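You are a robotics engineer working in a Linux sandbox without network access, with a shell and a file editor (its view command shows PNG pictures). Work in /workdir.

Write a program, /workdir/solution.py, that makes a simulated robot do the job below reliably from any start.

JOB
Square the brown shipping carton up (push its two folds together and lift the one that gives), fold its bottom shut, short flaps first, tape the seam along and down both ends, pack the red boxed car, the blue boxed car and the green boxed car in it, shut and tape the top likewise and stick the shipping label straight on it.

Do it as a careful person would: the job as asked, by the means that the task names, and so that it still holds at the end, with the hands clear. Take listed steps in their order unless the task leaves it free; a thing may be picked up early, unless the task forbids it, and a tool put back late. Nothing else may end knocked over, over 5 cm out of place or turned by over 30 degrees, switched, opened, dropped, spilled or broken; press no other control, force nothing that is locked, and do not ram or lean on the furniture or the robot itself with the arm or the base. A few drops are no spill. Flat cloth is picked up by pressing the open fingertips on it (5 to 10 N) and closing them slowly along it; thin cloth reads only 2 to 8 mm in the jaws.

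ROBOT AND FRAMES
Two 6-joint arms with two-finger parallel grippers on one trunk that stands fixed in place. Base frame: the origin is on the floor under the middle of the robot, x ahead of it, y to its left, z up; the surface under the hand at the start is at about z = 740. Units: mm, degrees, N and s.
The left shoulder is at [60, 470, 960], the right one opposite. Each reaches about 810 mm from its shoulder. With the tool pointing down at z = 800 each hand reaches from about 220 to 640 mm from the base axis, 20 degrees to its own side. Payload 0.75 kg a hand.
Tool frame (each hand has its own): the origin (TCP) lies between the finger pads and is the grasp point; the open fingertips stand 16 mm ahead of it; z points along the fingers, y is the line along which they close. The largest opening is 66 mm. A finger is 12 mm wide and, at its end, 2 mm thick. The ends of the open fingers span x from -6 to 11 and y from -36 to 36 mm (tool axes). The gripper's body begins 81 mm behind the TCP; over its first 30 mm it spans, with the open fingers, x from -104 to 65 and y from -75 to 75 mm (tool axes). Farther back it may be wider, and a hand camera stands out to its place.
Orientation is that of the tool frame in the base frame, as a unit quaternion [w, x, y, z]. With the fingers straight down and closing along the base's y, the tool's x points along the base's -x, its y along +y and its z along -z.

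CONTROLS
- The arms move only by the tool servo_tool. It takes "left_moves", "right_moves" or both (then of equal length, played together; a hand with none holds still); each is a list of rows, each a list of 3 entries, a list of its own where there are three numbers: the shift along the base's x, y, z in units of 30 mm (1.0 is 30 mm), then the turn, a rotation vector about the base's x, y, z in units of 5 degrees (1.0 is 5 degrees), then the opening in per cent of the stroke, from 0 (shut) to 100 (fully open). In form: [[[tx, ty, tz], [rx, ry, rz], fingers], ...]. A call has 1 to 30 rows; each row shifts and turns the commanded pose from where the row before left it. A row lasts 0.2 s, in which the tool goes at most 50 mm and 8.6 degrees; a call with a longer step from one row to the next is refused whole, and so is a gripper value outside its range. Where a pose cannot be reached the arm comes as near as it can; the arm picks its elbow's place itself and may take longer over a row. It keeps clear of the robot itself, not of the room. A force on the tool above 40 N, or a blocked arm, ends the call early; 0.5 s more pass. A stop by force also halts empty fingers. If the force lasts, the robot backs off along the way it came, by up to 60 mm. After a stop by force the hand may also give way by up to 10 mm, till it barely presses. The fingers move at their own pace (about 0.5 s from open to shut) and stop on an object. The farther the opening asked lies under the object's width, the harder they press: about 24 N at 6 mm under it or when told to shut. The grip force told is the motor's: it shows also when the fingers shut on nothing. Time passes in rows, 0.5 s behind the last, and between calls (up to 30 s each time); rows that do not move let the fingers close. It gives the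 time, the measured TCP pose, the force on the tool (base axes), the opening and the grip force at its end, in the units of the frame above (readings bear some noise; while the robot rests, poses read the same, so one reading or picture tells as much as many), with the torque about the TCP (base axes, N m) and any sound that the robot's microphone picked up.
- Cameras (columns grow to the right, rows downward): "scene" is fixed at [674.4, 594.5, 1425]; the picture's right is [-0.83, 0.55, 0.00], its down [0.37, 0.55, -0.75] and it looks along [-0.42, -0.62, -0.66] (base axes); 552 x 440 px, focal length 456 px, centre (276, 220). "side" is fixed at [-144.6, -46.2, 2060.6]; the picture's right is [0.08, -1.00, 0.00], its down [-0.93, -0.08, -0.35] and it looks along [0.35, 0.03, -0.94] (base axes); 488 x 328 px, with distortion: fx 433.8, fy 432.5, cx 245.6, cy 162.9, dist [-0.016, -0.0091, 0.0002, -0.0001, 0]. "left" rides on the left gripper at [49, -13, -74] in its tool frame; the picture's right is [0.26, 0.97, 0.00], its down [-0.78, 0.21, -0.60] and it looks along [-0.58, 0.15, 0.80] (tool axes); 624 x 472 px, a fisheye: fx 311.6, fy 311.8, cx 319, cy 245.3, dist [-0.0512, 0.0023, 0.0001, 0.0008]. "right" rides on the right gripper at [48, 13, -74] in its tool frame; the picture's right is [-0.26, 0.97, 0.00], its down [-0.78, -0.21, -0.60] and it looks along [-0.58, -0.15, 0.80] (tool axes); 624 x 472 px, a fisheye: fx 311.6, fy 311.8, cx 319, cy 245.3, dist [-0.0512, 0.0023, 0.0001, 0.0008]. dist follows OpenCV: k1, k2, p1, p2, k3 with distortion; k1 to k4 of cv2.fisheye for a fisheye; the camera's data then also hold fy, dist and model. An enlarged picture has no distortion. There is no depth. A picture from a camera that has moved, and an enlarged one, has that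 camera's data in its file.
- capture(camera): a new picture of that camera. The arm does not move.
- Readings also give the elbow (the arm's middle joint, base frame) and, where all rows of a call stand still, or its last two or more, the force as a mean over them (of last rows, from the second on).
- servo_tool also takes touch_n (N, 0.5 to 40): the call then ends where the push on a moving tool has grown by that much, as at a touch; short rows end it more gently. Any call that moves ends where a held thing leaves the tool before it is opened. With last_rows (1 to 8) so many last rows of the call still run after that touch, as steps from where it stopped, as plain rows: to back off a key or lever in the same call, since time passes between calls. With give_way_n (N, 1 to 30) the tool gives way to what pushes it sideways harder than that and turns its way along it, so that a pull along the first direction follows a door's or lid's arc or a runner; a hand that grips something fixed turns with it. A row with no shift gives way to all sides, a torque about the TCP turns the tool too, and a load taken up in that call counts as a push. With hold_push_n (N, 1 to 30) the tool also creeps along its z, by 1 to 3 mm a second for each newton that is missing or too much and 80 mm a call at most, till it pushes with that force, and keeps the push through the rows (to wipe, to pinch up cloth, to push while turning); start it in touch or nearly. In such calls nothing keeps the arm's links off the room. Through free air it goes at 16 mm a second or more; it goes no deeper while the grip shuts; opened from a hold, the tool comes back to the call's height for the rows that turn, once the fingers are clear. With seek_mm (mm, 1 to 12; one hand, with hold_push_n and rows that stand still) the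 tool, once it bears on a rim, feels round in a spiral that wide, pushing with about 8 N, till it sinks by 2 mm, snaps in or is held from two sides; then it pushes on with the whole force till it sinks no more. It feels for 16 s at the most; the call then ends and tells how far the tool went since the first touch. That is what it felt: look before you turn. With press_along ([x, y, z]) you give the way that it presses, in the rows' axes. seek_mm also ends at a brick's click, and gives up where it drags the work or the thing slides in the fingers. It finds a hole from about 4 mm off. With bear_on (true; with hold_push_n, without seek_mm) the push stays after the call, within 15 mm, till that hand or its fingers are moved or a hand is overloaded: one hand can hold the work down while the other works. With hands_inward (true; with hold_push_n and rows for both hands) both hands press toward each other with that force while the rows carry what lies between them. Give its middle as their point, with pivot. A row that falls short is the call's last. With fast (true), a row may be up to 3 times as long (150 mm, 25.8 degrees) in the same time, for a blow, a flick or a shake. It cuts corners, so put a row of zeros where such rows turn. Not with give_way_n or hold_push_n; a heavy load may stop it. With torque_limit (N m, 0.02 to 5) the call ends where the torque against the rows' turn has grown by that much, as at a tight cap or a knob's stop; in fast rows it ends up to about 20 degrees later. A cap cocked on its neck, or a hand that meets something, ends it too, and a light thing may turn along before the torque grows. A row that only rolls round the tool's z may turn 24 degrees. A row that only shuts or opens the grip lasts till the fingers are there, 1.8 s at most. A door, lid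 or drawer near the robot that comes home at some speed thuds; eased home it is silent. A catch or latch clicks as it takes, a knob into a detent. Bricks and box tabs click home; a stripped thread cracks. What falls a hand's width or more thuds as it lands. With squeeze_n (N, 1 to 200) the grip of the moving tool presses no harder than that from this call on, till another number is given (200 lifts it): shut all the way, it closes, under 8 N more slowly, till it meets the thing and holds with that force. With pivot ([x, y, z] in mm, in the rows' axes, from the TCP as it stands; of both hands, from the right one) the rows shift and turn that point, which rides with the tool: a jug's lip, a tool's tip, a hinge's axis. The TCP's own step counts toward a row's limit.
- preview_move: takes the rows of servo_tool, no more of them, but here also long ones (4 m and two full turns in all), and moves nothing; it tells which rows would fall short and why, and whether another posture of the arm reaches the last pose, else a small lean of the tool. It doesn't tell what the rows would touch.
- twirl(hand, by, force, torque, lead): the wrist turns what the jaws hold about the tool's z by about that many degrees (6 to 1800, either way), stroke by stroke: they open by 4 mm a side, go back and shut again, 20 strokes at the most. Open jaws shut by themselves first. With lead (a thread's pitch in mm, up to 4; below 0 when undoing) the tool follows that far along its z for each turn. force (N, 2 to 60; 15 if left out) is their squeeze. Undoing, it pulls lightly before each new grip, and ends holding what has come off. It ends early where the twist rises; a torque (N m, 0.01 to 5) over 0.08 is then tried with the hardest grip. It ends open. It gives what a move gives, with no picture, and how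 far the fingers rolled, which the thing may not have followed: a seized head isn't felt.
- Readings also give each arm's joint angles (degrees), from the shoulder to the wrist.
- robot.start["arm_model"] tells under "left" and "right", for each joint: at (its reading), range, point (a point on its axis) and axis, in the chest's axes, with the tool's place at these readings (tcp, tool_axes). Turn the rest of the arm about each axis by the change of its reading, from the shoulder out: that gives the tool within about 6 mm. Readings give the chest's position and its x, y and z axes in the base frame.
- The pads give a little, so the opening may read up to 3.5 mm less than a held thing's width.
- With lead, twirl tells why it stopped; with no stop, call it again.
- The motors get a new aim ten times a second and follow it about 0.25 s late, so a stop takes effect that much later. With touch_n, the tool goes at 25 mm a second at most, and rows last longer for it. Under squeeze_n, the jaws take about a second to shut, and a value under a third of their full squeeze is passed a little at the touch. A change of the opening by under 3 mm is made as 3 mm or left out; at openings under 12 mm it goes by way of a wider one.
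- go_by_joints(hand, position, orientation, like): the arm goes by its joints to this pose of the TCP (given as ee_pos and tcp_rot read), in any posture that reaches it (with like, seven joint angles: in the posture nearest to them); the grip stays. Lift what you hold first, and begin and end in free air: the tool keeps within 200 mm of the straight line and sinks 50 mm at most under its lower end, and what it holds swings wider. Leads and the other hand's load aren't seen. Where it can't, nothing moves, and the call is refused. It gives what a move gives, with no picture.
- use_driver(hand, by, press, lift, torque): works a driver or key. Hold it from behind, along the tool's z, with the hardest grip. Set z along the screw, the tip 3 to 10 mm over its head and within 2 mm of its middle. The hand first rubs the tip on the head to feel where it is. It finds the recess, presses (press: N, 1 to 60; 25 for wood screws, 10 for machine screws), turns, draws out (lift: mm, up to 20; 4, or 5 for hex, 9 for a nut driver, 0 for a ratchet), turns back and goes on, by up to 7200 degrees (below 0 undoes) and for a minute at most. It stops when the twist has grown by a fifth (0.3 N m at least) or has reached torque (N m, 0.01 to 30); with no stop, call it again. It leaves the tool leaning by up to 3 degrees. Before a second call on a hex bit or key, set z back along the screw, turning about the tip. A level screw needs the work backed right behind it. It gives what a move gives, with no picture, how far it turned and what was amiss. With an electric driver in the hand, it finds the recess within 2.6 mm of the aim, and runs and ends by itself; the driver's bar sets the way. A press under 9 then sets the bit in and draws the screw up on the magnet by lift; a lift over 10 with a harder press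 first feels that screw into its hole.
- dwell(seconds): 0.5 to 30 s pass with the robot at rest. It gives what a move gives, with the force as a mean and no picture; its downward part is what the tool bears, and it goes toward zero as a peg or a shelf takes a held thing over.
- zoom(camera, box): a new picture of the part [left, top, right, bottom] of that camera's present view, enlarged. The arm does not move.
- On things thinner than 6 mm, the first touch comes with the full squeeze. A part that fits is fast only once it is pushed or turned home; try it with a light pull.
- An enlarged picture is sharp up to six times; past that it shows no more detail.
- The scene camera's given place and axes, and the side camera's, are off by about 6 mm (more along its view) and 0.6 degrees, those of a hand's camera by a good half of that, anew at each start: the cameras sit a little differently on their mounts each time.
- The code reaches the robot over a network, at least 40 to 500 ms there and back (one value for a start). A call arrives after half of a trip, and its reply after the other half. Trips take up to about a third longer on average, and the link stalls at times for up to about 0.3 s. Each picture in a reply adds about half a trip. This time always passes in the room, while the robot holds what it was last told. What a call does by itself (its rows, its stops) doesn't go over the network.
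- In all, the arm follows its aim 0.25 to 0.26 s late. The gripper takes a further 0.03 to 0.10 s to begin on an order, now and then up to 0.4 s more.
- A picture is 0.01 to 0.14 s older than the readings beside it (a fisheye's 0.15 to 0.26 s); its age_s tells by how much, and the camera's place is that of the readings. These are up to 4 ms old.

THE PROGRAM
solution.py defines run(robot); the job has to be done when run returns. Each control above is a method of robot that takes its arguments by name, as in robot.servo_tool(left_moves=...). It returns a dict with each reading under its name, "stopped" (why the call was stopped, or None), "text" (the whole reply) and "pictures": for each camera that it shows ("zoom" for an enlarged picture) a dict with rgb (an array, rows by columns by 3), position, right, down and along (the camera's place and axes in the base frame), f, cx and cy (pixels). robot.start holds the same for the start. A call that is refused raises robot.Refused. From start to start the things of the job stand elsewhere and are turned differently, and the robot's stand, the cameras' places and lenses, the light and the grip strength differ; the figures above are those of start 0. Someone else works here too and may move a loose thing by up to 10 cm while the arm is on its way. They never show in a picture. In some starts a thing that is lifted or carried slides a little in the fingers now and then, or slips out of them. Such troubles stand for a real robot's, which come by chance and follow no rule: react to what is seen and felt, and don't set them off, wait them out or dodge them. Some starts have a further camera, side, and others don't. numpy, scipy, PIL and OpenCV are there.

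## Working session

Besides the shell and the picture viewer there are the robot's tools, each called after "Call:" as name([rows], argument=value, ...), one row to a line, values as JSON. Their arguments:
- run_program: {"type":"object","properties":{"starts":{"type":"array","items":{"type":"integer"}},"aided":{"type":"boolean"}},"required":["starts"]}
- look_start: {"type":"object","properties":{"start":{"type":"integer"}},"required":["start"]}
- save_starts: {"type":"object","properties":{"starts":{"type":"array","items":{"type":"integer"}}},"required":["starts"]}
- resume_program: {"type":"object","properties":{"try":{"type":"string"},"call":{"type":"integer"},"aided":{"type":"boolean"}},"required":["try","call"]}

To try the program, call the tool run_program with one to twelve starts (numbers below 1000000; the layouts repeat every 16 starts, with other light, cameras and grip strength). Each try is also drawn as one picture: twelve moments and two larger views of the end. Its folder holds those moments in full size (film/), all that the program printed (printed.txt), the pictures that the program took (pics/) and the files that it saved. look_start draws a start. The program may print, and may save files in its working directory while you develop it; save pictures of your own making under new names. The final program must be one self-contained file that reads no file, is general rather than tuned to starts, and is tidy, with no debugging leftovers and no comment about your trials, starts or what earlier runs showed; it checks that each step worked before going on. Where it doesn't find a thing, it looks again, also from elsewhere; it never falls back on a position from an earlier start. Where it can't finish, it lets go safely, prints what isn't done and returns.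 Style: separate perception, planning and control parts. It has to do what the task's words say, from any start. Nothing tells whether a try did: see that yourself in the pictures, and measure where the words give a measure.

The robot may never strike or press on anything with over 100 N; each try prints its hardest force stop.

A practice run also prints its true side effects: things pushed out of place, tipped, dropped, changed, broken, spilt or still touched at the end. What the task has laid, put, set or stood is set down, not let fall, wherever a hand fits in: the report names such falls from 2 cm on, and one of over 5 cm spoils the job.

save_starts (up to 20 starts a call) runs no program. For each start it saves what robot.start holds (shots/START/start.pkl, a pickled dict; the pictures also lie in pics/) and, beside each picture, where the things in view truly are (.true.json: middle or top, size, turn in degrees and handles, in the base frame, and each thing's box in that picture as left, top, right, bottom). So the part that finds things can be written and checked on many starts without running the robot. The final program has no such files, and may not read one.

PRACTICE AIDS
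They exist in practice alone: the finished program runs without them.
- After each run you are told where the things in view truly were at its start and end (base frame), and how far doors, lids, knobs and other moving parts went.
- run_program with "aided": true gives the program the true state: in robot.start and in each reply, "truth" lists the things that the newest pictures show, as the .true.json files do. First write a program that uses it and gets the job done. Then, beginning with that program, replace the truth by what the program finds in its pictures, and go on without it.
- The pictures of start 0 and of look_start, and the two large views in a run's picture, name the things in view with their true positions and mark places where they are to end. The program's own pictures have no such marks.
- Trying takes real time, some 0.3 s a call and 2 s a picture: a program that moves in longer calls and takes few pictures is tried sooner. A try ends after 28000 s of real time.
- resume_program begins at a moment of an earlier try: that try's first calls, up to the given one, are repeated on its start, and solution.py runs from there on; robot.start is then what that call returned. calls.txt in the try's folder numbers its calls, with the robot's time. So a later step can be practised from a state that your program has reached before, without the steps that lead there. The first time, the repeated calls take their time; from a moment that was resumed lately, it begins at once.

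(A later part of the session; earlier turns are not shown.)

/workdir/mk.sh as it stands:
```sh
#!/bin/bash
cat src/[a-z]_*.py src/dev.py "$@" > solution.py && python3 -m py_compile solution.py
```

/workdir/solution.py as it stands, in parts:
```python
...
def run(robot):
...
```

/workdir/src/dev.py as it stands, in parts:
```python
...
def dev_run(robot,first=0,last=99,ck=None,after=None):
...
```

```bash
cd /workdir; sed -n 1,290p src/p_job.py
```

```text
# ---------------------------------------------------------------- the job

BOTH_HANDS = {"left": 50, "right": 50}
LONG_FLAP_HANDS = {"right": 0, "left": 50}
FOLDING_STATIONS = stations((405, 380, 355, 430), (10, -25, 40, -60), (-102, -90, -114), RIM_ON_FLAPS)
TAPING_STATIONS = stations((360, 345, 375, 330, 390), (-35, -55, -15, 5), (-24, -30, -18), RIM_ON_FLAPS)


class Job:
    def __init__(self, robot):
        self.rig = Rig(robot)
        self.watch = Watch(self.rig)
        self.held = self.gun_home = self.gun_stand = None

    def stages(self):
        return [("finding the things", self.watch.survey),
                ("making room", self.make_room),
                ("squaring the carton up", self.square_up),
                ("folding the bottom's short flaps", self.fold_short_flaps),
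                ("folding the bottom's long flaps", self.fold_long_flaps),
                ("taping the bottom", self.tape_bottom),
                ("turning the carton over", self.turn_over),
                *[(f"packing the {name}", partial(self.pack, name)) for name in CARS],
                ("folding the top's short flaps", self.fold_short_flaps),
                ("folding the top's long flaps", self.fold_long_flaps),
                ("taping the top", self.tape_top),
                ("sticking the label on", self.stick_label)]

    # ------------------------------------------------------------ what the stages share

    def attempt(self, act, tries=3):
        """Act, and after trouble get clear and act again."""
        for left in reversed(range(tries)):
            try:
                return act()
            except Trouble:
                if not left:
                    raise
                self.get_clear()

    def achieve(self, act, done, failure):
        """Work on the carton and look at it, till it is as wanted."""
        for _ in range(3):
            try:
                act()
            except Trouble as trouble:
                failure = str(trouble)
                self.get_clear()
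            self.watch.see_carton()
            if done(self.watch.carton):
                return
        raise Trouble(failure)

    def get_clear(self):
        """Open the empty hands, note what has been lost, and draw back."""
        for side, arm in self.rig.arms.items():
            if len(arm.burden) and arm.opening < arm.grip + 2:
                arm.hold()
            if not len(arm.burden) and arm.grip < 20:
                self.rig.grip(side, 30)
        self.rig.back_off(*SIDES)

    def carton_room(self, carton, *rims):
        return self.rig.clearance([carton_box(carton._replace(rim=rim)) for rim in rims], ("carton",))

    def best_drag(self, start, goal, sides=SIDES):
        return choose([option for option in DRAGS if option[0][0] in sides], lambda way: self.rig.ease(
            dragging_steps(start, goal, *way), {way[0]: 60}, ("carton", "table")))

    def at_carton(self, plan, grips, nose=TIP_MIDDLE):
        """Bring the hands to the start of the steps that plan gives, and see that the carton is still there."""
        rig, watch = self.rig, self.watch
        for side in grips:
            if not len(rig.arms[side].burden):
                rig.arms[side].nose = nose
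        for _ in range(3):
            steps = plan(watch.carton)
            rig.begin(steps, grips)
            if watch.carton_stayed([rig.look(side) for side in grips]):
                return steps
            before = watch.carton
            watch.see_carton()
            if within(watch.carton.rim, before.rim, 8, 3):
                break
        steps = plan(watch.carton)
        rig.begin(steps, grips)
        return steps

    def best_grip(self, name, place, grips, opening):
        side = THINGS[name].side
        return choose(grips, lambda grip: self.rig.ease(taking_steps(side, place, grip), {side: opening}, (name, "table")))

    def reach_for(self, name, grips, opening):
        """Put the fingers round a thing, by the best of the grips; returns the steps of taking it."""
        rig, watch, side = self.rig, self.watch, THINGS[name].side
        rig.arms[side].hold()
        place, before = watch.find(name), None
        for _ in range(4):
            grip, _ = self.best_grip(name, place, grips, opening)
            if grip is None:
                raise Trouble(f"the {name} is out of reach")
            steps = taking_steps(side, place, grip)
            rig.begin(steps, {side: opening}, (name, "table"))
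            rig.settle(side, within=1)
            if watch.stayed(name) or before and within(place, before, 5, 3):
                rig.perform(steps[1:2], lag=12)
                rig.settle(side)
                return steps
            place, before = watch.find(name), place
        raise Trouble(f"the {name} does not stay put")

    # ------------------------------------------------------------ squaring

    def make_room(self):
        """Lay the gun aside if it is where the carton will be worked on."""
        rig, watch = self.rig, self.watch
        for name in CARS:
            watch.find(name)
        watch.find("feeder")
        work = Carton(TAPING_STATIONS[0][0], RIM_ON_FLAPS, np.zeros(4))

        def rate(stand):
            yield 2 * rig.clearance(gun_boxes(stand).values(), ("gun", "carton")) - 10
            yield 2 * rig.clearance(gun_boxes(stand).values(), ("gun", "robot", "feeder")) - 10
            yield min(np.linalg.norm(stand.at(x, 0, 0)[:2] - work.rim.p[:2]) for x in (-157, 0, 150)) - 170
            room = Room("right", rig.right.errors, hand_balls("right", 45),
                        {**rig.room("right", ("gun", "table")).boxes, "work": carton_box(work)})
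            yield room.best_posture(track(taking_steps("right", stand, GUN_TAKING), "right"), rig.right.posture)[1]

        self.gun_home = watch.find("gun")
        stands = [(stand, cost + 10) for stand, cost in stations(
            range(260, 500, 35), range(-440, -290, 35), range(-170, 11, 20), 0, self.gun_home)
            if stand.at(GUN_BALLS[:, :3])[:, 1].min() > -480]
        self.gun_stand, _ = choose(stands + [(self.gun_home, 0)], rate)
        if self.gun_stand not in (None, self.gun_home):
            self.attempt(self.take_gun)
            self.put_gun_down(self.gun_stand)

    def square_up(self):
        watch = self.watch
        for _ in range(3):
            try:
                self.place_flat_carton()
                self.open_flat_carton()
                watch.see_carton()
                if abs(watch.skew) < 8:
                    return
            except Trouble:
                self.get_clear()
            if not watch.find_flat():
                break
        raise Trouble("it does not stand square")

    def place_flat_carton(self):
        """Drag the flat carton to where both hands fit beside its folds, unless they do where it lies."""
        rig, watch = self.rig, self.watch

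        def rate(middle):
            flat = middle @ FLAT_TO_MIDDLE.inv()
            if middle is not here:
                yield 5 + rig.clearance([flat_box(frame @ FLAT_TO_MIDDLE.inv()) for frame in between(here, middle, 5)[1:]],
                                        ("carton",))
            yield from rig.ease([Step(beside_folds(flat, 6, 50, 50))] + opening_steps(flat)
                                + standing_steps(flat, FOLDING_STATIONS[0][0]), BOTH_HANDS, ("carton", "table"))
            if middle is not here:
                yield self.best_drag(here, middle)[1]

        for _ in range(3):
            here = watch.flat @ FLAT_TO_MIDDLE
            places = stations(range(320, 470, 30), range(-110, 101, 30), range(-115, -74, 10), here.p[2] - TABLE, here)
            goal, _ = choose([(place, 9 + cost / 2) for place, cost in places] + [(here, 0)], rate)
            if goal in (None, here):
                return
            (side, roll), _ = self.best_drag(here, goal)
            steps = dragging_steps(here, goal, side, roll)
            rig.arms[side].hold()
            rig.begin(steps, {side: 60}, ("carton", "table"))
            if watch.flat_stayed([side]):
                rig.perform(steps, lag=45)
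                watch.note_flat(goal @ FLAT_TO_MIDDLE.inv())
            if not watch.find_flat():
                raise Trouble("the flat carton is lost")

    def open_flat_carton(self):
        rig, watch = self.rig, self.watch
        flat = watch.flat
        for arm in rig.arms.values():
            arm.nose = CAMERA_EDGE

        def rate(rim):
            yield self.carton_room(Carton(rim, RIM_ON_FLAPS, np.zeros(4)), rim)
            yield from rig.ease(short_flap_steps(rim)[0], BOTH_HANDS)
            yield from rig.ease(standing_steps(flat, rim), BOTH_HANDS)

        station, _ = choose(FOLDING_STATIONS, rate)
        if station is None:
            raise Trouble("there is no room for it")
        rig.begin([Step(beside_folds(flat, 6, 50, 50))] + opening_steps(flat) + standing_steps(flat, station),
                  BOTH_HANDS, ("carton", "table"))
        if not watch.flat_stayed(SIDES):
            raise Trouble("the flat carton has moved")
        rig.perform([Step(beside_folds(flat, 6, 25, 25))])
        rig.settle(*SIDES, within=1)
        rig.perform([Step(beside_folds(flat, 6, 2.5, 2.5), None, 30),
                     Step(beside_folds(flat, 6, 2.5, 2.5), {side: -6 * EZ for side in SIDES})])
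        left, right = (flat.local(rig.arms[side].tip)[2] for side in SIDES)
        if max(left, right) > 9:
            raise Trouble("a hand came down on it")
        rig.perform([Step(beside_folds(flat, 6, left, right + 4), SLACK)])
        rig.settle(*SIDES, within=0.6)
        rig.perform(opening_steps(flat, left, right + 4), lag=22)
        watch.expect(Carton(station, RIM_ON_FLAPS, np.zeros(4)))
        rig.perform(standing_steps(flat, station))

    # ------------------------------------------------------------ folding

    def best_pinch(self, carton, goal):
        return choose(FLAP_PINCHES, lambda pinch: self.rig.ease(sliding_steps(carton, goal, *pinch), {"right": 45}))

    def station_carton(self, places, rate_work):
        """Slide the carton to the place where the next work is easiest, unless it stands well already."""
        rig, watch = self.rig, self.watch
        watch.carton = facing(watch.carton, places[0][0].x)

        def rate(rim):
            carton = watch.carton
            if rim is not carton.rim:
                yield 8 + self.carton_room(carton, *between(carton.rim, rim, 5)[1:])
            yield from rate_work(rim)
            if rim is not carton.rim:
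                yield self.best_pinch(carton, rim)[1]

        def best_place():
            lowered = [(Pose(vec(*rim.p[:2], watch.carton.rim.p[2]), rim.R), cost + 9) for rim, cost in places]
            return choose(lowered + [(watch.carton.rim, 0)], rate)[0]

        def slide(goal):
            steps = self.at_carton(
                lambda carton: sliding_steps(carton, goal, *self.best_pinch(carton, goal)[0]), {"right": 45})
            rig.perform(steps[1:2])
            if rig.grip("right", 0) < 0.5:
                raise Trouble("the flap is not between the fingers")
            watch.expect(watch.carton._replace(rim=goal))
            rig.perform(steps[2:-1])
            rig.settle("right", within=2)
            rig.grip("right", 40)
            rig.perform(steps[-1:])

        for _ in range(3):
            place = best_place()
            if place is None:
                raise Trouble("there is no room for it")
            if place is watch.carton.rim:
                return
            rig.park("left")
            self.achieve(partial(slide, place), lambda carton: within(carton.rim, place, 40, 15), "it does not slide")

    def fold_short_flaps(self):
        rig, watch = self.rig, self.watch

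        def fold():
            rig.perform(self.at_carton(
                lambda carton: short_flap_steps(carton.rim, min(0, *carton.flaps[::2]))[0], BOTH_HANDS))
            rig.dwell(10)
            rig.perform(short_flap_steps(watch.carton.rim)[1])
            watch.expect(with_flaps(watch.carton, False, 79))

        self.station_carton(FOLDING_STATIONS, lambda rim: rig.ease(short_flap_steps(rim)[0], BOTH_HANDS))
        self.achieve(fold, lambda carton: min(carton.flaps[::2]) > 60, "a short flap stays up")

    def fold_long_flaps(self):
        rig, watch = self.rig, self.watch

        def rate(rim):
            with_gun = np.concatenate([hand_balls("right", 22), placed(HANGING_GUN, GUN_BALLS)])
            stroke = track(gun_steps(rim, HANGING_GUN, WHOLE_STROKE), "right")
            yield rig.best_posture("right", stroke, ("carton", "gun"), with_gun)[1]
            yield from rig.ease(sum(long_flap_steps(rim, -20)[:2], []), LONG_FLAP_HANDS)
            room = Room("right", rig.right.errors, hand_balls("right", 45),
                        {"carton": carton_box(watch.carton._replace(rim=rim, flaps=np.full(4, 50)))})
            yield room.best_posture([watch.places["gun"] @ pose for pose in GUN_TAKING], rig.right.posture)[1]

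        def fold():
            rig.perform(self.at_carton(
                lambda carton: sum(long_flap_steps(carton.rim, min(0, *carton.flaps[1::2]))[:2], []), LONG_FLAP_HANDS)[:7])
            rim = watch.carton.rim
            for _ in range(9):
                rig.dwell(6)
```

```bash
cd /workdir; sed -n 290,560p src/p_job.py; cat dry.py
```

```text
                rig.dwell(6)
                if (rig.right.lag() - rig.left.lag()) @ rim.y < -3:
                    break
            _, shut, away = long_flap_steps(rim)
            rig.perform(shut, lag=20)
            rig.dwell(8)
            rig.perform(away)
            watch.expect(with_flaps(watch.carton, True, 53))

        self.station_carton(TAPING_STATIONS, rate)
        self.achieve(fold, lambda carton: min(carton.flaps[1::2]) > 35, "a long flap stays up")

    # ------------------------------------------------------------ taping

    def tape_bottom(self):
        self.tape()
        self.put_gun_down(self.gun_stand)

    def tape_top(self):
        self.tape()
        self.place_shut_carton()
        self.put_gun_down(self.gun_home)

    def tape(self):
        def lay():
            if not len(self.rig.right.burden):
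                self.attempt(self.take_gun)
            self.run_tape()

        self.achieve(lay, lambda carton: min(carton.flaps[1::2]) > 80, "the tape does not hold")

    def hold_gun(self, held):
        self.held = held
        self.rig.right.hold(placed(held, GUN_BALLS), (0.25, held.at(10, 10, 25)), held.at(ROLLER))

    def take_gun(self):
        rig = self.rig
        steps = self.reach_for("gun", [(GUN_TAKING, 0)], 45)
        if not 17 < rig.grip("right", 0) < 27:
            raise Trouble("the gun's handle is not between the fingers")
        self.watch.forget("gun")
        self.hold_gun(HANGING_GUN)
        rig.perform(steps[2:])

    def put_gun_down(self, place):
        """Set the gun down level, and let it take its own lie again as the fingers open."""
        rig = self.rig
        pose = place @ self.held.inv()
        rig.begin(one_hand("right", [pose.shifted(0, 0, 70), pose]), {"right": 0}, ("table",), pace=0.7)
        rig.right.nose = TIP_MIDDLE
        rig.perform(one_hand("right", [pose], -3 * EZ, 30))
        rig.right.hold()
        rig.move(grips={"right": 45}, pushes={"right": np.zeros(3)}, rest=2)
        rig.perform(one_hand("right", [pose.shifted(0, 0, 70)], speed=100))
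        self.watch.note("gun", place)

    def run_tape(self):
        """Lay one strip: up the near end, along the seam and down the far end, the left hand holding the flaps."""
        rig, watch = self.rig, self.watch
        self.at_carton(lambda carton: one_hand("left", [over_both_flaps(carton.rim, h) for h in (65, 3)]), {"left": 54})
        rim = watch.carton.rim
        rig.perform(one_hand("left", [over_both_flaps(rim, 3)], -19 * EZ, 30))
        watch.expect(with_flaps(watch.carton, True, 90))

        def roll(strokes, left=None):
            rig.perform(gun_steps(rim, self.held, strokes, left))

        rig.begin(gun_steps(rim, self.held, WHOLE_STROKE), {"right": 0}, pace=0.7)
        held = watch.in_hand("right", GUN, self.held, PINCH, (3, 0, 4, 0, 6, 2), [rig.look(side) for side in SIDES])
        self.hold_gun(held or self.held)
        roll(BEFORE_WALL[:1])
        rig.settle("right")
        roll(BEFORE_WALL[1:])
        roll(UP_WALL[:-1], 2 * rim.x - 22 * EZ)
        roll(UP_WALL[-1:], -19 * EZ)
        swung = np.degrees((rim.local(rig.right.tip)[0] - ON_WALL) / np.linalg.norm((ROLLER - PINCH)[:2]))
        self.hold_gun(self.held @ Pose(PINCH, rot_z(-swung)) @ Pose(-PINCH))
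        roll(ONTO_TOP)

        rig.perform(one_hand("left", [rig.left.aim.advanced(-60)], np.zeros(3), 120))
        rig.begin(one_hand("left", [behind_the_gun(rim, 60).shifted(50 * rim.y), behind_the_gun(rim, 3)]), {"left": 0})
        roll(ALONG_TOP)
        rig.perform(one_hand("left", [behind_the_gun(rim, 30)], speed=100))
        rig.settle("left")
        rig.perform(one_hand("left", [behind_the_gun(rim, 3)], -16 * EZ, 30))
        roll(TO_THE_EDGE, -19 * EZ)
        roll(DOWN_WALL, -2 * rim.x - 22 * EZ)
        roll(TEAR_OFF, -19 * EZ)
        rig.perform(one_hand("left", [rig.left.aim.advanced(-60)], np.zeros(3), 120))
        rig.begin(one_hand("right", [(self.gun_stand @ self.held.inv()).shifted(0, 0, 170)]), {"right": 0}, pace=0.7)

    # ------------------------------------------------------------ turning over

    def turn_over(self):
        rig, watch = self.rig, self.watch
        rim = watch.carton.rim
        body = set_on_table(Pose(rim.p, rim.R @ rot_y(180)))
        watch.expect(open_carton(body))
        watch.former = None

        def rate(way):
            (lying, *first), (upright, *second) = turning_over(body, *way)
            yield 8 + self.carton_room(watch.carton, lying @ BODY_TO_RIM, upright @ BODY_TO_RIM)
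            yield from rig.ease(quarter_turn(body, lying, *first), BOTH_HANDS)
            yield from rig.ease(quarter_turn(lying, upright, *second), BOTH_HANDS)

        def roll(goal, *press):
            steps = self.at_carton(lambda carton: quarter_turn(carton.rim @ BODY_TO_RIM.inv(), goal, *press), BOTH_HANDS)
            watch.expect(open_carton(goal))
            rig.perform(steps)

        def spread():
            rig.perform(self.at_carton(lambda carton: spreading_steps(carton.rim), BOTH_HANDS, BACK_EDGE))
            watch.expect(with_flaps(watch.carton, True, -20))

        way, _ = choose([((station, sense), cost) for sense in (1, -1)
                         for station, cost in stations((385, 365, 405), (-15, -45, 15), (-8, -20, 6), 0)], rate)
        if way is None:
            raise Trouble("there is no room for it")
        for goal, *press in turning_over(body, *way):
            self.achieve(partial(roll, goal, *press), lambda carton: carton.rim.z @ goal.z > 0.9, "it does not roll")
        watch.carton = facing(watch.carton, EX)
        self.achieve(spread, lambda carton: max(carton.flaps[1::2]) < -8, "its flaps do not spread")
        rig.park("right")

    # ------------------------------------------------------------ packing

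    def pack(self, name):
        self.attempt(partial(self.pack_car, name), 5)

    def pack_car(self, name):
        rig, watch, arm = self.rig, self.watch, self.rig.left
        number = list(CARS).index(name)
        _, down, up = self.reach_for(name, car_grips(), STROKE)
        width = rig.grip("left", 34)
        if not 38 < width < 55:
            raise Trouble(f"the {name} is not between the fingers")
        size = CAR if width > 46 else CAR[[0, 2, 1]]
        place = watch.places[name]
        car = Pose(vec(*place.p[:2], TABLE + size[2] / 2), axes_zx(EZ, down.hands["left"].x))
        held = down.hands["left"].inv() @ car
        arm.hold(Box(held, size).balls(), (0.06, held.p))
        watch.forget(name)

        def slipped():
            seen = watch.in_hand("left", car_shape(CARS[name], size), held, held.local(vec(0, 0, 6)),
                                 (4, 0, 3, 0, 12, 0), [rig.look("left")])
            return seen is None or not within(seen, held, 12, 8)

        rig.perform([up])
        if not slipped():
            steps = self.at_carton(lambda carton: packing_steps(carton.rim, size, number, held), {"left": arm.grip})
            rig.perform(steps[1:2])
            rig.settle("left")
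            if not slipped():
                rig.perform(steps[2:], lag=20)
                arm.hold()
                rig.grip("left", STROKE if number < 2 else width + 7)
                rig.perform(one_hand("left", [arm.aim.advanced(-25), steps[0].hands["left"]], speed=90))
                return
            rig.perform(steps[:1])
            rig.begin(one_hand("left", [up.hands["left"].shifted(0, 0, 30), down.hands["left"]]), {"left": arm.grip},
                      ("table",))
        rig.perform([down._replace(speed=30)])
        arm.hold()
        rig.grip("left", STROKE)
        watch.note(name, place)
        raise Trouble(f"the {name} slips in the fingers")

    # ------------------------------------------------------------ the label

    def best_labelling(self, rim):
        def rate(camera):
            yield from self.rig.ease(laying_steps(label_seat(rim, -31), label_hand(0, 0, camera).inv()), {"right": 14})
            yield self.best_grip("feeder", self.watch.places["feeder"], label_grips(0, camera), 22)[1]

        return choose([(1, 0), (-1, 0)], rate)

    def place_shut_carton(self):
        """Drag the carton to where it is easy to label and clear of the gun's place."""
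        rig, watch = self.rig, self.watch

        def rate(rim):
            here = watch.carton.rim
            yield 8 + self.carton_room(watch.carton, *between(here, rim, 4)[1:])
            room = Room("right", rig.right.errors, hand_balls("right", 45),
                        {"carton": carton_box(watch.carton._replace(rim=rim))})
            yield room.best_posture([self.gun_home @ self.held.inv()], rig.right.posture)[1]
            yield self.best_labelling(rim)[1]
            yield self.best_drag(here, rim, ["left"])[1]

        def drag():
            steps = self.at_carton(lambda carton: dragging_steps(
                carton.rim.advanced(2), goal.advanced(2), *self.best_drag(carton.rim, goal, ["left"])[0]), {"left": 60})
            watch.expect(watch.carton._replace(rim=goal))
            rig.perform(steps, lag=45)

        goal, _ = choose(stations((380, 340, 420), (60, 100, 20, 140), (-70, -55, -85), RIM_ON_BOTTOM), rate)
        if goal is None:
            raise Trouble("there is no room for it")
        self.achieve(drag, lambda carton: within(carton.rim, goal, 35, 15), "it does not slide")

    def stick_label(self):
        rig, watch = self.rig, self.watch

        way, _ = self.best_labelling(watch.carton.rim)
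        if way is None:
            raise Trouble("it is out of reach")
        across, slant, camera = -31, 0, way
        lift = self.attempt(partial(self.reach_for, "feeder", label_grips(slant, camera), 22))[2]
        rig.grip("right", 0)
        rig.perform([lift._replace(speed=40)])
        held = label_hand(0, slant, camera).inv()
        rig.right.hold(placed(held, LABEL_BALLS))

        rig.begin(laying_steps(label_seat(watch.carton.rim, across), held), {"right": 0}, pace=0.6)
        rim = watch.carton.rim
        seat = label_seat(rim, across)
        views = watch.look_from("left", seat.at(0, 0, 40), 230, 65)
        hanging = held @ Pose(LABEL_PINCH, turn(EX, -LABEL_DROOP)) @ Pose(-LABEL_PINCH)
        seen = watch.in_hand("right", LABEL, hanging, LABEL_PINCH, (3, 3, 0, 6, 0, 3), views)
        laying = laying_steps(seat, held)
        rig.perform(laying[1:])

        def press(along):
            rig.perform(one_hand("left", [on_label(rim, seat, along, 20), on_label(rim, seat, along, 0)], speed=50)
                        + one_hand("left", [on_label(rim, seat, along, 0)], -8 * EZ))

        def lift_left(along):
            rig.perform(one_hand("left", [on_label(rim, seat, along, 20)], np.zeros(3)))

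        rig.right.hold()
        rig.begin(one_hand("left", [on_label(rim, seat, 39, 50), on_label(rim, seat, -49, 0)]), {"left": 40})
        press(39)
        rig.grip("right", 14)
        away = laying[-1].hands["right"].shifted(-43 * seat.y)
        rig.perform(one_hand("right", [away], speed=25) + one_hand("right", [away.shifted(0, 0, 50)]))
        rig.park("right")
        lift_left(39)
        for along in (3, -28, -49):
            press(along)
            lift_left(along)
        rig.perform(one_hand("left", [on_label(rim, seat, -49, 60)]))
        views = watch.look_from("left", seat.p, 240, 70)
        fit = fit_on_table(views, LABEL, seat)
        rig.park("left")


def run(robot):
    job = Job(robot)
    stages = job.stages()
    for number, (name, stage) in enumerate(stages):
        try:
            stage()
        except (Trouble, robot.Refused) as trouble:
            print(f"Gave up {name}: {trouble}. Not done: " + "; ".join(name for name, _ in stages[number:]))
            return
    print("The carton is packed, taped and labelled.")
"""kinematic dry run of the job in stored layouts: python3 dry.py 0 1 2 [-v]"""
import sys,os,glob,pickle,time,traceback,json,numpy as np
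SRC=''.join(open(f).read() for f in sorted(glob.glob('/workdir/src/[a-z]_*.py')))+open('/workdir/src/dev.py').read()
os.makedirs('/tmp/dry',exist_ok=True); open('/tmp/dry/s.py','w').write(SRC); os.chdir('/tmp/dry')
LAY=pickle.load(open('/workdir/layouts.pkl','rb')); V='-v' in sys.argv
def one(s):
    G={}; exec(compile(SRC,'/tmp/dry/s.py','exec'),G); globals().update({k:G[k] for k in('Pose','rot_z','vec','iv','Watch','Rig','SIDES')}); G['DRY']=True; out=[]
    G['log']=lambda *a: out.append(' '.join(map(str,a)))
    L={k:Pose(v[:3],rot_z(v[3])) for k,v in LAY[s%16].items()}
    if s>=16:
        rng=np.random.default_rng(s)
        for k in L:
            if k!='leaflet' and rng.random()<.35:
                for _ in range(50):
                    P=L[k].shifted(G['heading'](rng.uniform(0,360))*rng.uniform(30,100)); bx=lambda n,f:[G['flat_box'](f)] if n=='flat' else list((G['leaflet_boxes'] if n=='leaflet' else G['THINGS'][n].boxes)(f).values())
                    room=G['Room']('left',None,None,{f'{n}{i}':b for n in L if n!=k for i,b in enumerate(bx(n,L[n]))}); B=np.concatenate([b.balls() for b in bx(k,P)])
                    if room.block_gaps(B).min()>15 and B[:,0].min()>190 and abs(B[:,1]).max()<520: out.append(f'  moved {k} {iv(P.p)}'); L[k]=P; break
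    class Mock:
        class Refused(Exception): pass
        def __init__(m): m.t=0; m.q={k:G['rest_joints'](k) for k in SIDES}; m.o={k:66 for k in SIDES}; m.warn={}; m.start=m.reply(); m.start['pictures']={}
        def reply(m):
            r={'stopped':None,'text':'','clock':round(m.t)}
            for k,q in m.q.items():
                T=G['arm_chain'](k,q)[2]; r.update({k+'_ee_pos':T.p,k+'_tcp_rot':G['to_quat'](T.R),k+'_joint angles':np.insert(q,2,0),k+'_ft_force':[0,0,0],k+'_opening':m.o[k]})
            return r
        def servo_tool(m,**kw):
            m.t+=.8+.2*len(kw.get('left_moves',kw.get('right_moves'))); rig=G['J'].rig; fr=[f.name for f in traceback.extract_stack()]
            for k,a in rig.arms.items():
                if k+'_moves' not in kw: continue
                q=m.q[k]=a.posture; m.o[k]=max(a.grip,50 if 'pack_car' in fr and k=='left' else 22 if k=='right' and('take_gun' in fr or a.load) else 2)
                room=rig.room(k,('carton','table')); g=room.gaps(q); nm=(room.names+['arm'])[g.argmin()]
                who=[f for f in fr if f in dir(G['Job']) or f in('fold','roll','slide')][-1]
                if g.min()<3 and not('reach_for' in fr or 'take_gun' in fr or 'stick_label' in fr and 'feeder' in nm or 'pack_car' in fr and 'grip' in fr) and (k,nm,who) not in m.warn: m.warn[k,nm,who]=1; out.append(f'  WARN {who} {k} {nm} {g.min():.0f}')
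            return m.reply()
        def dwell(m,seconds): m.t+=seconds; return m.reply()
        def go_by_joints(m,hand,like,**k):
            m.t+=3; m.q[hand]=np.delete(like,2)
            if len(G['J'].rig.arms[hand].burden): out.append(f'  WARN swing while holding {hand}')
            return m.reply()
    def survey(w):
        w.note_flat(L['flat']); w.note('leaflet',L['leaflet'],G['leaflet_boxes'])
        for n in G['THINGS']: w.note(n,L[n])
    Watch.find_flat=lambda w:[w.rig.park(k) for k in SIDES]
    def find(w,n):
        L[n]=w.places[n]
        if not w.look_from(G['THINGS'][n].side,L[n].p,G['THINGS'][n].distance,62): out.append('  WARN no view of '+n)
        w.note(n,L[n]); return L[n]
    Watch.survey=survey; Watch.find=find; Watch.flat_stayed=Watch.stayed=Watch.carton_stayed=lambda *a:True; Watch.in_hand=lambda w,s,sh,held,*a:held
    Rig.look=lambda rig,c:type('V',(),dict(pose=rig.arms[c].pose@G['hand_camera'](c)))
    G['fit_carton']=lambda views,e:(e,0,1 if len(views)>1 else 0); G['fit_on_table']=lambda v,s,f,*a:G['Fit'](f,0,1)
    G['agreement']=lambda *a:1
    m=Mock(); t0=time.time()
    try: G['dev_run'](m)
    except Exception: out.append(''.join(traceback.format_exc().splitlines(True)[-9:]))
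    out=[l for i,l in enumerate(out) if V or l not in out[:i]]; tr=[i for i,l in enumerate(out) if 'TROUBLE' in l]; out=out if V or not tr else out[:tr[0]+1]+out[-1:]
    if V: print('\n'.join(out))
    else: print(s,f'{m.t:.0f}s cpu{time.time()-t0:.0f}',' '.join(l.split(None,2)[2].replace(' ',':') for l in out if l.startswith('  chose')),*['\n   '+l.strip() for l in out if not l.startswith(('  chose','STAGE','   grip','END'))],flush=True)
for a in sys.argv[1:]:
    if a[0]!='-':
        for s in (range(*map(int,a.split(':'))) if ':' in a else [int(a)]): one(s)
```

```bash
cd /workdir; cat show.sh; ls runs | tail -5; cat tl.py | head -60; cat > x.sh <<'E'
#!/bin/bash
# x.sh first last [ck] : build solution.py for a dev run
if [ -n "$3" ]; then ck=",ck='$3'"; fi
printf "def run(robot): dev_run(robot,$1,$2$ck)\n" > /tmp/extra.py; ./mk.sh /tmp/extra.py
E
chmod +x x.sh; ./x.sh 0 4; cat t6.py
```

```text
#!/bin/bash
d=$(ls -d runs/* | tail -1); echo $d; cut -c1-${3:-260} $d/log.txt; grep -A12 Traceback $d/printed.txt | tail -8
rm -f m.png; ls $d/f[0-9]*.png >/dev/null 2>&1 && python3 mont.py m.png ${1:-4} ${2:-480} $d/f[0-9]*.png
exit 0
080_start19
080_start20
080_start21
080_start22
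080_start23
import sys,glob,os,json
exec(''.join(open(f).read() for f in sorted(glob.glob('/workdir/src/[a-z]_*.py')))+open('/workdir/src/dev.py').read())
def rectify(v, frame, xr, yr, scale=2):
    xs=np.arange(xr[0],xr[1],1/scale); ys=np.arange(yr[1],yr[0],-1/scale)
    X,Y=np.meshgrid(xs,ys); P=frame.at(np.stack([X,Y,0*X],-1))
    px=v.pixels(P).astype(np.float32)
    return cv2.remap(v.rgb,px[...,0],px[...,1],cv2.INTER_CUBIC)
def grid(ims,cols,out='m.png',w=None):
    if w: ims=[cv2.resize(i,(w,int(i.shape[0]*w/i.shape[1])),interpolation=cv2.INTER_AREA) for i in ims]
    H=max(i.shape[0] for i in ims);W=max(i.shape[1] for i in ims); rows=(len(ims)+cols-1)//cols
    M=np.zeros((H*rows,W*cols,3),np.uint8)
    for k,i in enumerate(ims): M[(k//cols)*H:(k//cols)*H+i.shape[0],(k%cols)*W:(k%cols)*W+i.shape[1]]=i
    Image.fromarray(M).save(out)
def ruled(v,F,xr,yr,scale,step=10,gamma=1):
    im=rectify(v,F,xr,yr,scale); im=(255*(im/255)**gamma).astype(np.uint8); o=im.copy()
    for x in range(int(np.ceil(xr[0]/step))*step,xr[1],step):
        X=int((x-xr[0])*scale); cv2.line(o,(X,0),(X,9999),(255,0,0) if x==0 else (0,255,255),1)
    for y in range(int(np.ceil(yr[0]/step))*step,yr[1],step):
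        Y=int((yr[1]-y)*scale); cv2.line(o,(0,Y),(9999,Y),(255,0,0) if y==0 else (0,255,255),1)
    im=cv2.addWeighted(im,.75,o,.25,0)
    for x in range(int(np.ceil(xr[0]/step/2))*step*2,xr[1],step*2): cv2.putText(im,str(x),(int((x-xr[0])*scale),10),0,.35,(255,255,0))
    for y in range(int(np.ceil(yr[0]/step/2))*step*2,yr[1],step*2): cv2.putText(im,str(y),(0,int((yr[1]-y)*scale)),0,.35,(255,255,0))
    return im
def last(): return sorted(glob.glob('/workdir/runs/*'))[-1]+'/'
def layout(d):
    L=pickle.load(open(d+'/layout.pkl','rb')); L['C']=_dec(L['C']); L['V']={os.path.basename(f)[:-5]:read_view(f) for f in sorted(glob.glob(d+'/*.view'))}
    W={}
    for n,v in L['V'].items():
        if v.table_tint is None: v.table_tint=W[v.camera]=W[v.camera] if v.camera in W else table_tint(v)
    return L
def tpose(t): return Pose(t['centre'],rot_z(t['yaw']))
def tgun(t):
    c,h=vec(*t['centre']),vec(*t['handles'][0]); R=rot_z(t['yaw']); return Pose((c+h)/2-R@vec(-47,8.5,29),R)

def overlay(v,shape,frame,bal=None,crop=True,size=300):
    im=v.rgb.copy() if bal is None else cv2.cvtColor((127+127*ballot(v,bal)).astype(np.uint8),cv2.COLOR_GRAY2RGB); K=3
    im=cv2.resize(im,None,fx=K,fy=K,interpolation=cv2.INTER_CUBIC); A=[]
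    for part in shape:
        for px in v.pixels(frame.at(part.rings)): cv2.polylines(im,[np.int32((px+.5)*K)],True,(255,0,255),1,cv2.LINE_AA); A.append(px)
    if crop:
        A=np.concatenate(A).clip(0,v.size); c=(A.min(0)+A.max(0))/2; h=max(np.ptp(A,axis=0).max()/2+15,30)
        im=cv2.getRectSubPix(im,(int(2*h*K),)*2,tuple(map(float,c*K))); im=cv2.resize(im,(size,size),interpolation=cv2.INTER_AREA)
    return im
from tl import *
LAY=pickle.load(open('layouts.pkl','rb'))
def setup(s):
    L={k:Pose(v[:3],rot_z(v[3])) for k,v in LAY[s].items()}; B=dict(FIXTURES)
    for n in L:
        if n!='flat': B.update({f'{n} {k}':b for k,b in (leaflet_boxes if n=='leaflet' else THINGS[n].boxes)(L[n]).items()})
    return L,B
def why(side,poses,B,hand,without=()):
    room=Room(side,ArmErrors(side),hand,{k:b for k,b in B.items() if not k.startswith(tuple(without))}); q,sc=room.best_posture(poses,rest_joints(side))
    if q is None: return -99,'x'
    P=[a.toward(b,x) for a,b in zip(poses,poses[1:]+poses[-1:]) for x in (0,.25,.5,.75)]; w=[(30,'')]
    for q in room.follow(P,q) or []: g=room.gaps(q)[:-1]; w.append(min((g.min(),room.names[g.argmin()].split()[0][:3]),(2*joint_margin(q),'j'),(q[2]-20,'e'),(2*abs(q[4])-10,'w')))
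    return min(w)[0],min(w)[1]+'-'*int(q[4]<0)
f=lambda r:'%3.0f%-4s'%r if r[0]>-99 else '  x    '
if __name__=='__main__':
  for s in range(16):
    L,B=setup(s); flat=L['flat']; o=f'{s:2d} L'
    for lean in (20,10,0,-10):
        o+=f(why('left',[beside_folds(flat,8,h,h,lean)['left'] for h in (50,3)],B,hand_balls('left',50),('table',)))
    o+=' R'
    for lean in (20,14,8,0):
        o+=f(why('right',[beside_folds(flat,8,50,50,lean)['right'],beside_folds(flat,8,4,4,lean)['right']]+track(opening_steps(flat,4,6,lean),'right'),B,hand_balls('right',50),('table',)))
    print(o)
```

Call:
run_program(starts=[1], aided=true)

```text
start 1: the program ran to its end; ended at 467 s after 235 calls; force stops 0; side effects: none; picture: runs/081_start1/film.png
truly, at the start (base frame, mm): brown shipping carton middle [495.0, 66.0, 742.0], turned -103.0 degrees; red boxed car middle [405.0, 366.0, 761.0], turned -53.0 degrees; brown shipping carton inside top [449.0, 76.0, 816.0], turned -103.0 degrees; blue boxed car middle [659.0, 246.0, 761.0], turned -18.0 degrees; green boxed car middle [543.0, 375.0, 761.0], turned -80.0 degrees; shipping label middle [643.0, -376.0, 815.0], turned -59.0 degrees; brown shipping carton left bottom flap middle [417.0, 112.0, 748.0], turned to 0.0 degrees (shut 90.0, open 0.0); brown shipping carton back bottom flap middle [375.0, -56.0, 751.0], turned to 0.0 degrees (shut 90.0, open 0.0); brown shipping carton front bottom flap middle [407.0, 86.0, 742.0], turned to 0.0 degrees (shut 90.0, open 0.0); brown shipping carton left wall middle [501.0, 93.0, 748.0], turned to 2.0 degrees (shut 90.0, open 0.0); brown shipping carton back wall middle [463.0, -75.0, 751.0], turned to 178.0 degrees (shut 90.0, open 0.0); brown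 shipping carton left top flap middle [585.0, 74.0, 748.0], turned to 0.0 degrees (shut 90.0, open 0.0); brown shipping carton front top flap middle [583.0, 46.0, 742.0], turned to 0.0 degrees (shut 90.0, open 0.0); brown shipping carton back top flap middle [551.0, -95.0, 751.0], turned to 0.0 degrees (shut 90.0, open 0.0)
truly, at the end (base frame, mm): brown shipping carton middle [387.0, -79.0, 866.0], turned -14.0 degrees; red boxed car middle [405.0, 366.0, 761.0], turned -53.0 degrees; brown shipping carton inside top [405.0, -7.0, 914.0], turned -14.0 degrees; blue boxed car middle [659.0, 246.0, 761.0], turned -18.0 degrees; green boxed car middle [543.0, 375.0, 761.0], turned -80.0 degrees; shipping label middle [643.0, -376.0, 815.0], turned -59.0 degrees; brown shipping carton back bottom flap middle [425.0, 64.0, 957.0], turned to 1.4 degrees (shut 90.0, open 0.0); brown shipping carton front bottom flap middle [387.0, -78.0, 957.0], turned to 1.3 degrees (shut 90.0, open 0.0); brown shipping carton left bottom flap middle [340.0, 10.0, 932.0], turned to 63.5 degrees (shut 90.0, open 0.0); brown shipping carton right bottom flap middle [470.0, -22.0, 923.0], turned to 78.7 degrees (shut 90.0, open 0.0); brown shipping carton back wall middle [426.0, 65.0, 866.0], turned to 90.9 degrees (shut 90.0, open 0.0); brown shipping carton left wall middle [308.0, 18.0, 866.0], turned to 89.1 degrees (shut 90.0, open 0.0); brown shipping carton right wall middle [505.0, -32.0, 866.0], turned to 89.1 degrees (shut 90.0, open 0.0); brown shipping carton back top flap middle [425.0, 64.0, 776.0], turned to 1.7 degrees (shut 90.0, open 0.0); brown shipping carton front top flap middle [387.0, -79.0, 776.0], turned to -0.4 degrees (shut 90.0, open 0.0); brown shipping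 carton left top flap middle [308.0, 18.0, 780.0], turned to 0.0 degrees (shut 90.0, open 0.0)
truly, parts that move: brown shipping carton left bottom flap turns from 90 (shut) to 0 (open) degrees: 0 at the start, 0 to 107.2 on the way, 63.5 at the end; brown shipping carton back bottom flap turns from 90 (shut) to 0 (open) degrees: 0 at the start, -0.4 to 7.3 on the way, 1.4 at the end; brown shipping carton front bottom flap turns from 90 (shut) to 0 (open) degrees: 0 at the start, -0.2 to 6.1 on the way, 1.3 at the end; brown shipping carton left wall turns from 90 (shut) to 0 (open) degrees: 2 at the start, 2 to 135 on the way, 89.1 at the end; brown shipping carton back wall turns from 90 (shut) to 0 (open) degrees: 178 at the start, 45 to 178 on the way, 90.9 at the end; brown shipping carton left top flap turns from 90 (shut) to 0 (open) degrees: 0 at the start, 0 to 0 on the way, 0 at the end; brown shipping carton front top flap turns from 90 (shut) to 0 (open) degrees: 0 at the start, -0.6 to 2.1 on the way, -0.4 at the end; brown shipping carton back top flap turns from 90 (shut) to 0 (open) degrees: 0 at the start, -1.7 to 4.2 on the way, 1.7 at the end
```

```bash
cd /workdir; cat runs/081_start1/log.txt | cut -c1-420; ls runs/081_start1 | head -80 | tr '\n' ' '
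```

```text
STAGE 0 finding the things call 0 clock 0.0 cpu 4
  spot card (490,65,740)-105
  calib 10 (1,1,1,1,2,2,1,0,1,1) (501,74,740)-102
  calib 11 (0,1,1,1,2,2,1,0,1,0,1) (496,68,740)-103
  calib 12 (0,1,1,1,2,1,1,0,1,1,1,1) (494,67,740)-103
  calib 18 (0,1,1,1,2,1,1,0,1,1,1,1,2,1,1,2,3,2) (493,66,740)-103
  fit find_leaflet paper ,0003s,0006l,0010l,0014l (785,83,740)-91 d [-4.9 22.8 -1. ] a0.71 err(142,459,-75) -32 tilt0
  spot tape (380,-360,740)-72
  spot dark (640,-380,815)-56
  spot red (360,-265,762)110
  spot blue (655,245,762)160
  spot green (545,325,762)90
  gauge (-2,0,-2) -0.2
STAGE 1 making room call 46 clock 122.9 cpu 36
  fit find red 0048l (355,-275,762)124 d [-4.9 -9.8 14.1] a0.15 err(-48,-641,0) -3 tilt0
  spot red (425,-410,762)60
  fit find red 0048l (428,-442,762)74 d [  3.3 -32.   13.6] a0.18 err(25,-808,0) -53 tilt0
  fit find red 0048l,0050l (365,-270,762)111 d [ 4.7 -5.2  0.8] a0.16 err(-39,-637,0) -16 tilt0
  spot red (365,-265,762)110
  fit find red 0048l,0050l (363,-272,762)108 d [-1.7 -6.7 -1.7] a0.12 err(-40,-638,0) -19 tilt0
  fit find red 0048l,0050l,0052l (354,-275,762)124 d [-5.7 -9.6 13.5] a0.17 err(-49,-641,0) -3 tilt0
  spot red (355,-265,762)110
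  fit find red 0048l,0050l,0052l (353,-275,762)122 d [-2.1 -9.6 12.2] a0.15 err(-51,-641,0) -5 tilt0
  spot red (405,360,762)120
  fit find red 0066l (403,367,762)126 d [-1.9  6.8  6.4] a0.78 err(-1,0,0) -0 tilt0
  fit find blue 0068l (657,246,762)162 d [2.3 1.  1.5] a0.52 err(0,0,0) -0 tilt0
  fit find green 0070l (548,377,762)89 d [ 2.6 52.3 -1. ] a0.24 err(6,2,0) -11 tilt0
  spot green (540,375,762)100
  fit find green 0070l (541,378,762)98 d [ 1.2  3.1 -2.2] a0.52 err(0,3,0) -2 tilt0
  fit find green 0070l,0072l (541,375,762)100 d [-0.4 -2.9  1.7] a0.49 err(-1,0,0) -0 tilt0
  spot green (540,375,762)100
  fit find green 0070l,0072l (541,375,762)100 d [ 0.9  0.1 -0.4] a0.49 err(-1,0,0) -0 tilt0
  fit find dark 0074r (640,-376,815)-59 d [ 0.3  3.8 -2.7] a0.82 err(1,0,0) 0 tilt0
  fit find tape 0076r (383,-355,740)-70 d [2.7 5.4 2.3] a0.62 err(-1,-1,0) 0 tilt0
  chose make_room (365,-335,740)-50 20
  fit find tape 0078r (382,-355,740)-70 d [-0.2 -0.3 -0.3] a0.63 err(-1,-1,0) 0 tilt0
  fit stayed tape 0081r (384,-356,740)-70 d [ 1.7 -1.5  0.2] a0.83 err(1,-3,0) 0 tilt0
   do reach_for 1951 #82 (0,0,0)
   grip right 0 21.9
   do take_gun 2175 #84 (1,1,2)
   do put_gun_down 2183 #86 (1,1,1)
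   do put_gun_down 2186 #88 (0,0,1)
STAGE 2 squaring the carton up call 89 clock 207.6 cpu 51
  chose place_flat_carton (476,-4,749)-103 20
  chose open_flat_carton (405,10,920)-102 20
  fit flat_stayed card 0095l,0096r (490,66,740)-103 d [-2.3 -0.2 -0.3] a0.52 
   do open_flat_carton 2047 #97 (-1,-1,-1)/(-1,0,0)
   do open_flat_carton 2049 #102 (0,1,-2)/(-1,0,-2) (0,1,-1)/(0,0,-2)
   do open_flat_carton 2054 #103 (-2,-1,-1)/(0,0,1)
   do open_flat_carton 2056 #112 (-3,-6,-1)/(-1,1,0) (-4,-1,-1)/(-4,-1,0) (-1,3,-1)/(-2,4,4) (-2,1,-2)/(-3,5,3) (-5,-3,-2)/(-4,6,1) (-7,-8,-2)/(-6,9,0)
   do open_flat_carton 2058 #127 (-7,-16,5)/(-5,9,4) (1,2,1)/(-1,0,2) (2,4,1)/(1,-2,0) (1,3,0)/(0,-2,-2) (1,3,1)/(2,-3,-2) (1,3,0)/(2,-4,-1) (0,2,-3)/(4,-4,-1) (0,1,-1)/(3,-4,1) (0,0,0)/(2,-2,1) (1,1,0)/(3,-3,0) (0,-2,0)/(-3,2,1) (1,2,-1)/(2,-2,0) (1,1,0)/(0,-1,-2) (0,1,0)/(-1,1,-2) (0,1,-1)/(-1,0,0)
  carton 0129l,0131r (400,9,920)-102 d (-5,-1,0) (0,0,0,0) skew1 a0.87 | lw=90.5 err(-3,0) 0
STAGE 3 folding the bottom's short flaps call 132 clock 283.3 cpu 54
  chose best_place (400,9,920)-102 20
  fit carton_stayed card 0138l,0139r (401,8,920)-102 d [ 0.6 -0.5  0. ] a0.71 
   do fold 2107 #148 (-1,0,-1)/(-1,0,-2) (-1,-1,-1)/(-1,-1,-1) (1,1,1)/(-2,-1,1) (-1,-1,1)/(-3,0,0) (-1,-2,3)/(-3,3,1) (-1,-2,2)/(-3,2,-1) (2,4,-2)/(-1,-3,-1) (5,8,-6)/(-1,-3,-4) (8,16,-17)/(-2,-4,-6)
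   do fold 2110 #152 (-1,-2,-5)/(-2,2,-3) (0,-1,3)/(-2,0,1) (-1,-1,1)/(-2,0,2)
  carton 0154l,0156r (399,9,920)-100 d (-1,0,0) (79,0,79,1) skew2 a0.78 | lbf=63.6 lw=87.3 rbf=78.9 err(-2,-2) -0
STAGE 4 folding the bottom's long flaps call 157 clock 329.7 cpu 57
  chose best_place (345,-35,920)-24 20
  fit carton_stayed card 0163r (401,8,920)-100 d [ 1.9 -1.2 -0.1] a0.64 
   do slide 2085 #164 (0,1,-2)
   grip right 0 2.4
   do slide 2089 #169 (-2,0,0) (-3,1,0) (-1,-1,0) (-2,0,1)
   grip right 40 40.5
   do slide 2092 #171 (-1,-1,0)
  carton 0173l,0175r (349,-34,920)-25 d (4,1,0) (79,-1,79,1) skew0 a0.87 | lbf=63.5 lw=87.4 rbf=78.8 err(0,0) -1
  chose best_place (349,-34,920)-25 20
  fit carton_stayed card 0181r,0182l (348,-36,920)-26 d [-0.4 -2.1 -0.6] a0.56 
  TROUBLE 188 a hand strayed from its way @ fold_long_flaps:2143 achieve:1890 fold:2129 perf:2467 perform:1519
   do fold 2129 #188 (1,0,-1)/(-1,1,1) (1,0,0)/(1,2,0) (4,3,0)/(1,1,0) (0,-2,0)/(-3,3,0) (-17,-14,0)/(-5,6,-1) (-23,-19,4)/(-8,10,4)
   grip right 30 29.1
  carton 0193l,0195r (367,-25,920)-22 d (18,8,0) (79,1,79,2) skew1 a0.86 | bbf=1.4 btf=1.5 fbf=1.3 lbf=63.6 lw=87.6 rbf=78.8 err(0,-2) -0
  fit carton_stayed card 0200r,0201l (367,-26,920)-22 d [-0.3 -0.4 -0.5] a0.57 
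  TROUBLE 207 a hand strayed from its way @ fold_long_flaps:2143 achieve:1890 fold:2129 perf:2467 perform:1519
   do fold 2129 #207 (-1,0,-1)/(-1,0,0) (0,-1,-1)/(0,-1,1) (2,3,-1)/(-2,-2,0) (-1,-3,-1)/(-3,1,0) (-16,-15,-2)/(-9,8,1) (-22,-20,4)/(-11,11,3)
   grip right 30 29.1
  carton 0212l,0214r (384,-15,920)-18 d (17,10,0) (79,1,79,2) skew1 a0.85 | bbf=1.3 btf=1.7 fbf=1.3 lbf=63.5 lw=87.9 rbf=78.7 err(-1,-1) -1
  fit carton_stayed card 0220r,0221l (385,-17,920)-19 d [ 1.2 -1.9 -0.4] a0.58 
    ! 228 servo_tool stopped in row 2 (left hand): the arm was blocked (hand on something outside); the commanded pose is now the measured one ['stops so far: 1']
  TROUBLE 228 stopped in row 2 (left hand): the arm was blocked (hand on something outside); the commanded pose is now the measured one @ fold_long_flaps:2143 achieve:1890 fold:2129 perf:2467 perform:1517
   do fold 2129 #228 (0,1,0)/(0,0,0) (-1,-1,1)/(0,0,0) (2,2,1)/(0,-2,-1) (-2,-2,1)/(-3,2,0) (-16,-13,1)/(-11,10,-1) (-22,-18,4)/(-15,14,3) (0,0,0)/(0,0,0)
    ! 229 servo_tool  ['stops so far: 1']
   grip right 30 30.0
    ! 230 servo_tool  ['stops so far: 1']
    ! 231 servo_tool  ['stops so far: 1']
    ! 232 servo_tool  ['stops so far: 1']
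    ! 234 servo_tool  ['stops so far: 1']
  carton 0233l,0235r (401,-7,920)-15 d (17,8,0) (79,1,79,2) skew0 a0.84 | bbf=1.4 btf=1.7 fbf=1.3 lbf=63.5 lw=89.1 rbf=78.7 err(-2,0) -1
  TROUBLE 235 stopped in row 2 (left hand): the arm was blocked (hand on something outside); the commanded pose is now the measured one @ _run_code:88 <module>:74 run:2523 fold_long_flaps:2143 achieve:1897
GAVE UP Trouble('stopped in row 2 (left hand): the arm was blocked (hand on something outside); the commanded pose is now the measured one')
calls.txt film film.png log.txt pics printed.txt solution.py stage1.pkl stage2.pkl stage3.pkl stage4.pkl v0003scene.view v0004side.view v0006left.view v0008left.view v0010left.view v0012left.view v0014left.view v0016left.view v0019left.view v0021left.view v0023left.view v0027right.view v0029right.view v0031right.view v0033right.view v0035right.view v0037right.view v0040right.view v0042right.view v0044right.view v0048left.view v0050left.view v0052left.view v0054left.view v0056left.view v0059right.view v0061right.view v0063scene.view v0064side.view v0066left.view v0068left.view v0070left.view v0072left.view v0074right.view v0076right.view v0078right.view v0081right.view v0095left.view v0096right.view v0129left.view v0131right.view v0138left.view v0139right.view v0154left.view v0156right.view v0163right.view v0173left.view v0175right.view v0181right.view v0182left.view v0193left.view v0195right.view v0200right.view v0201left.view v0212left.view v0214right.view v0220right.view v0221left.view v0233left.view v0235right.view 
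```

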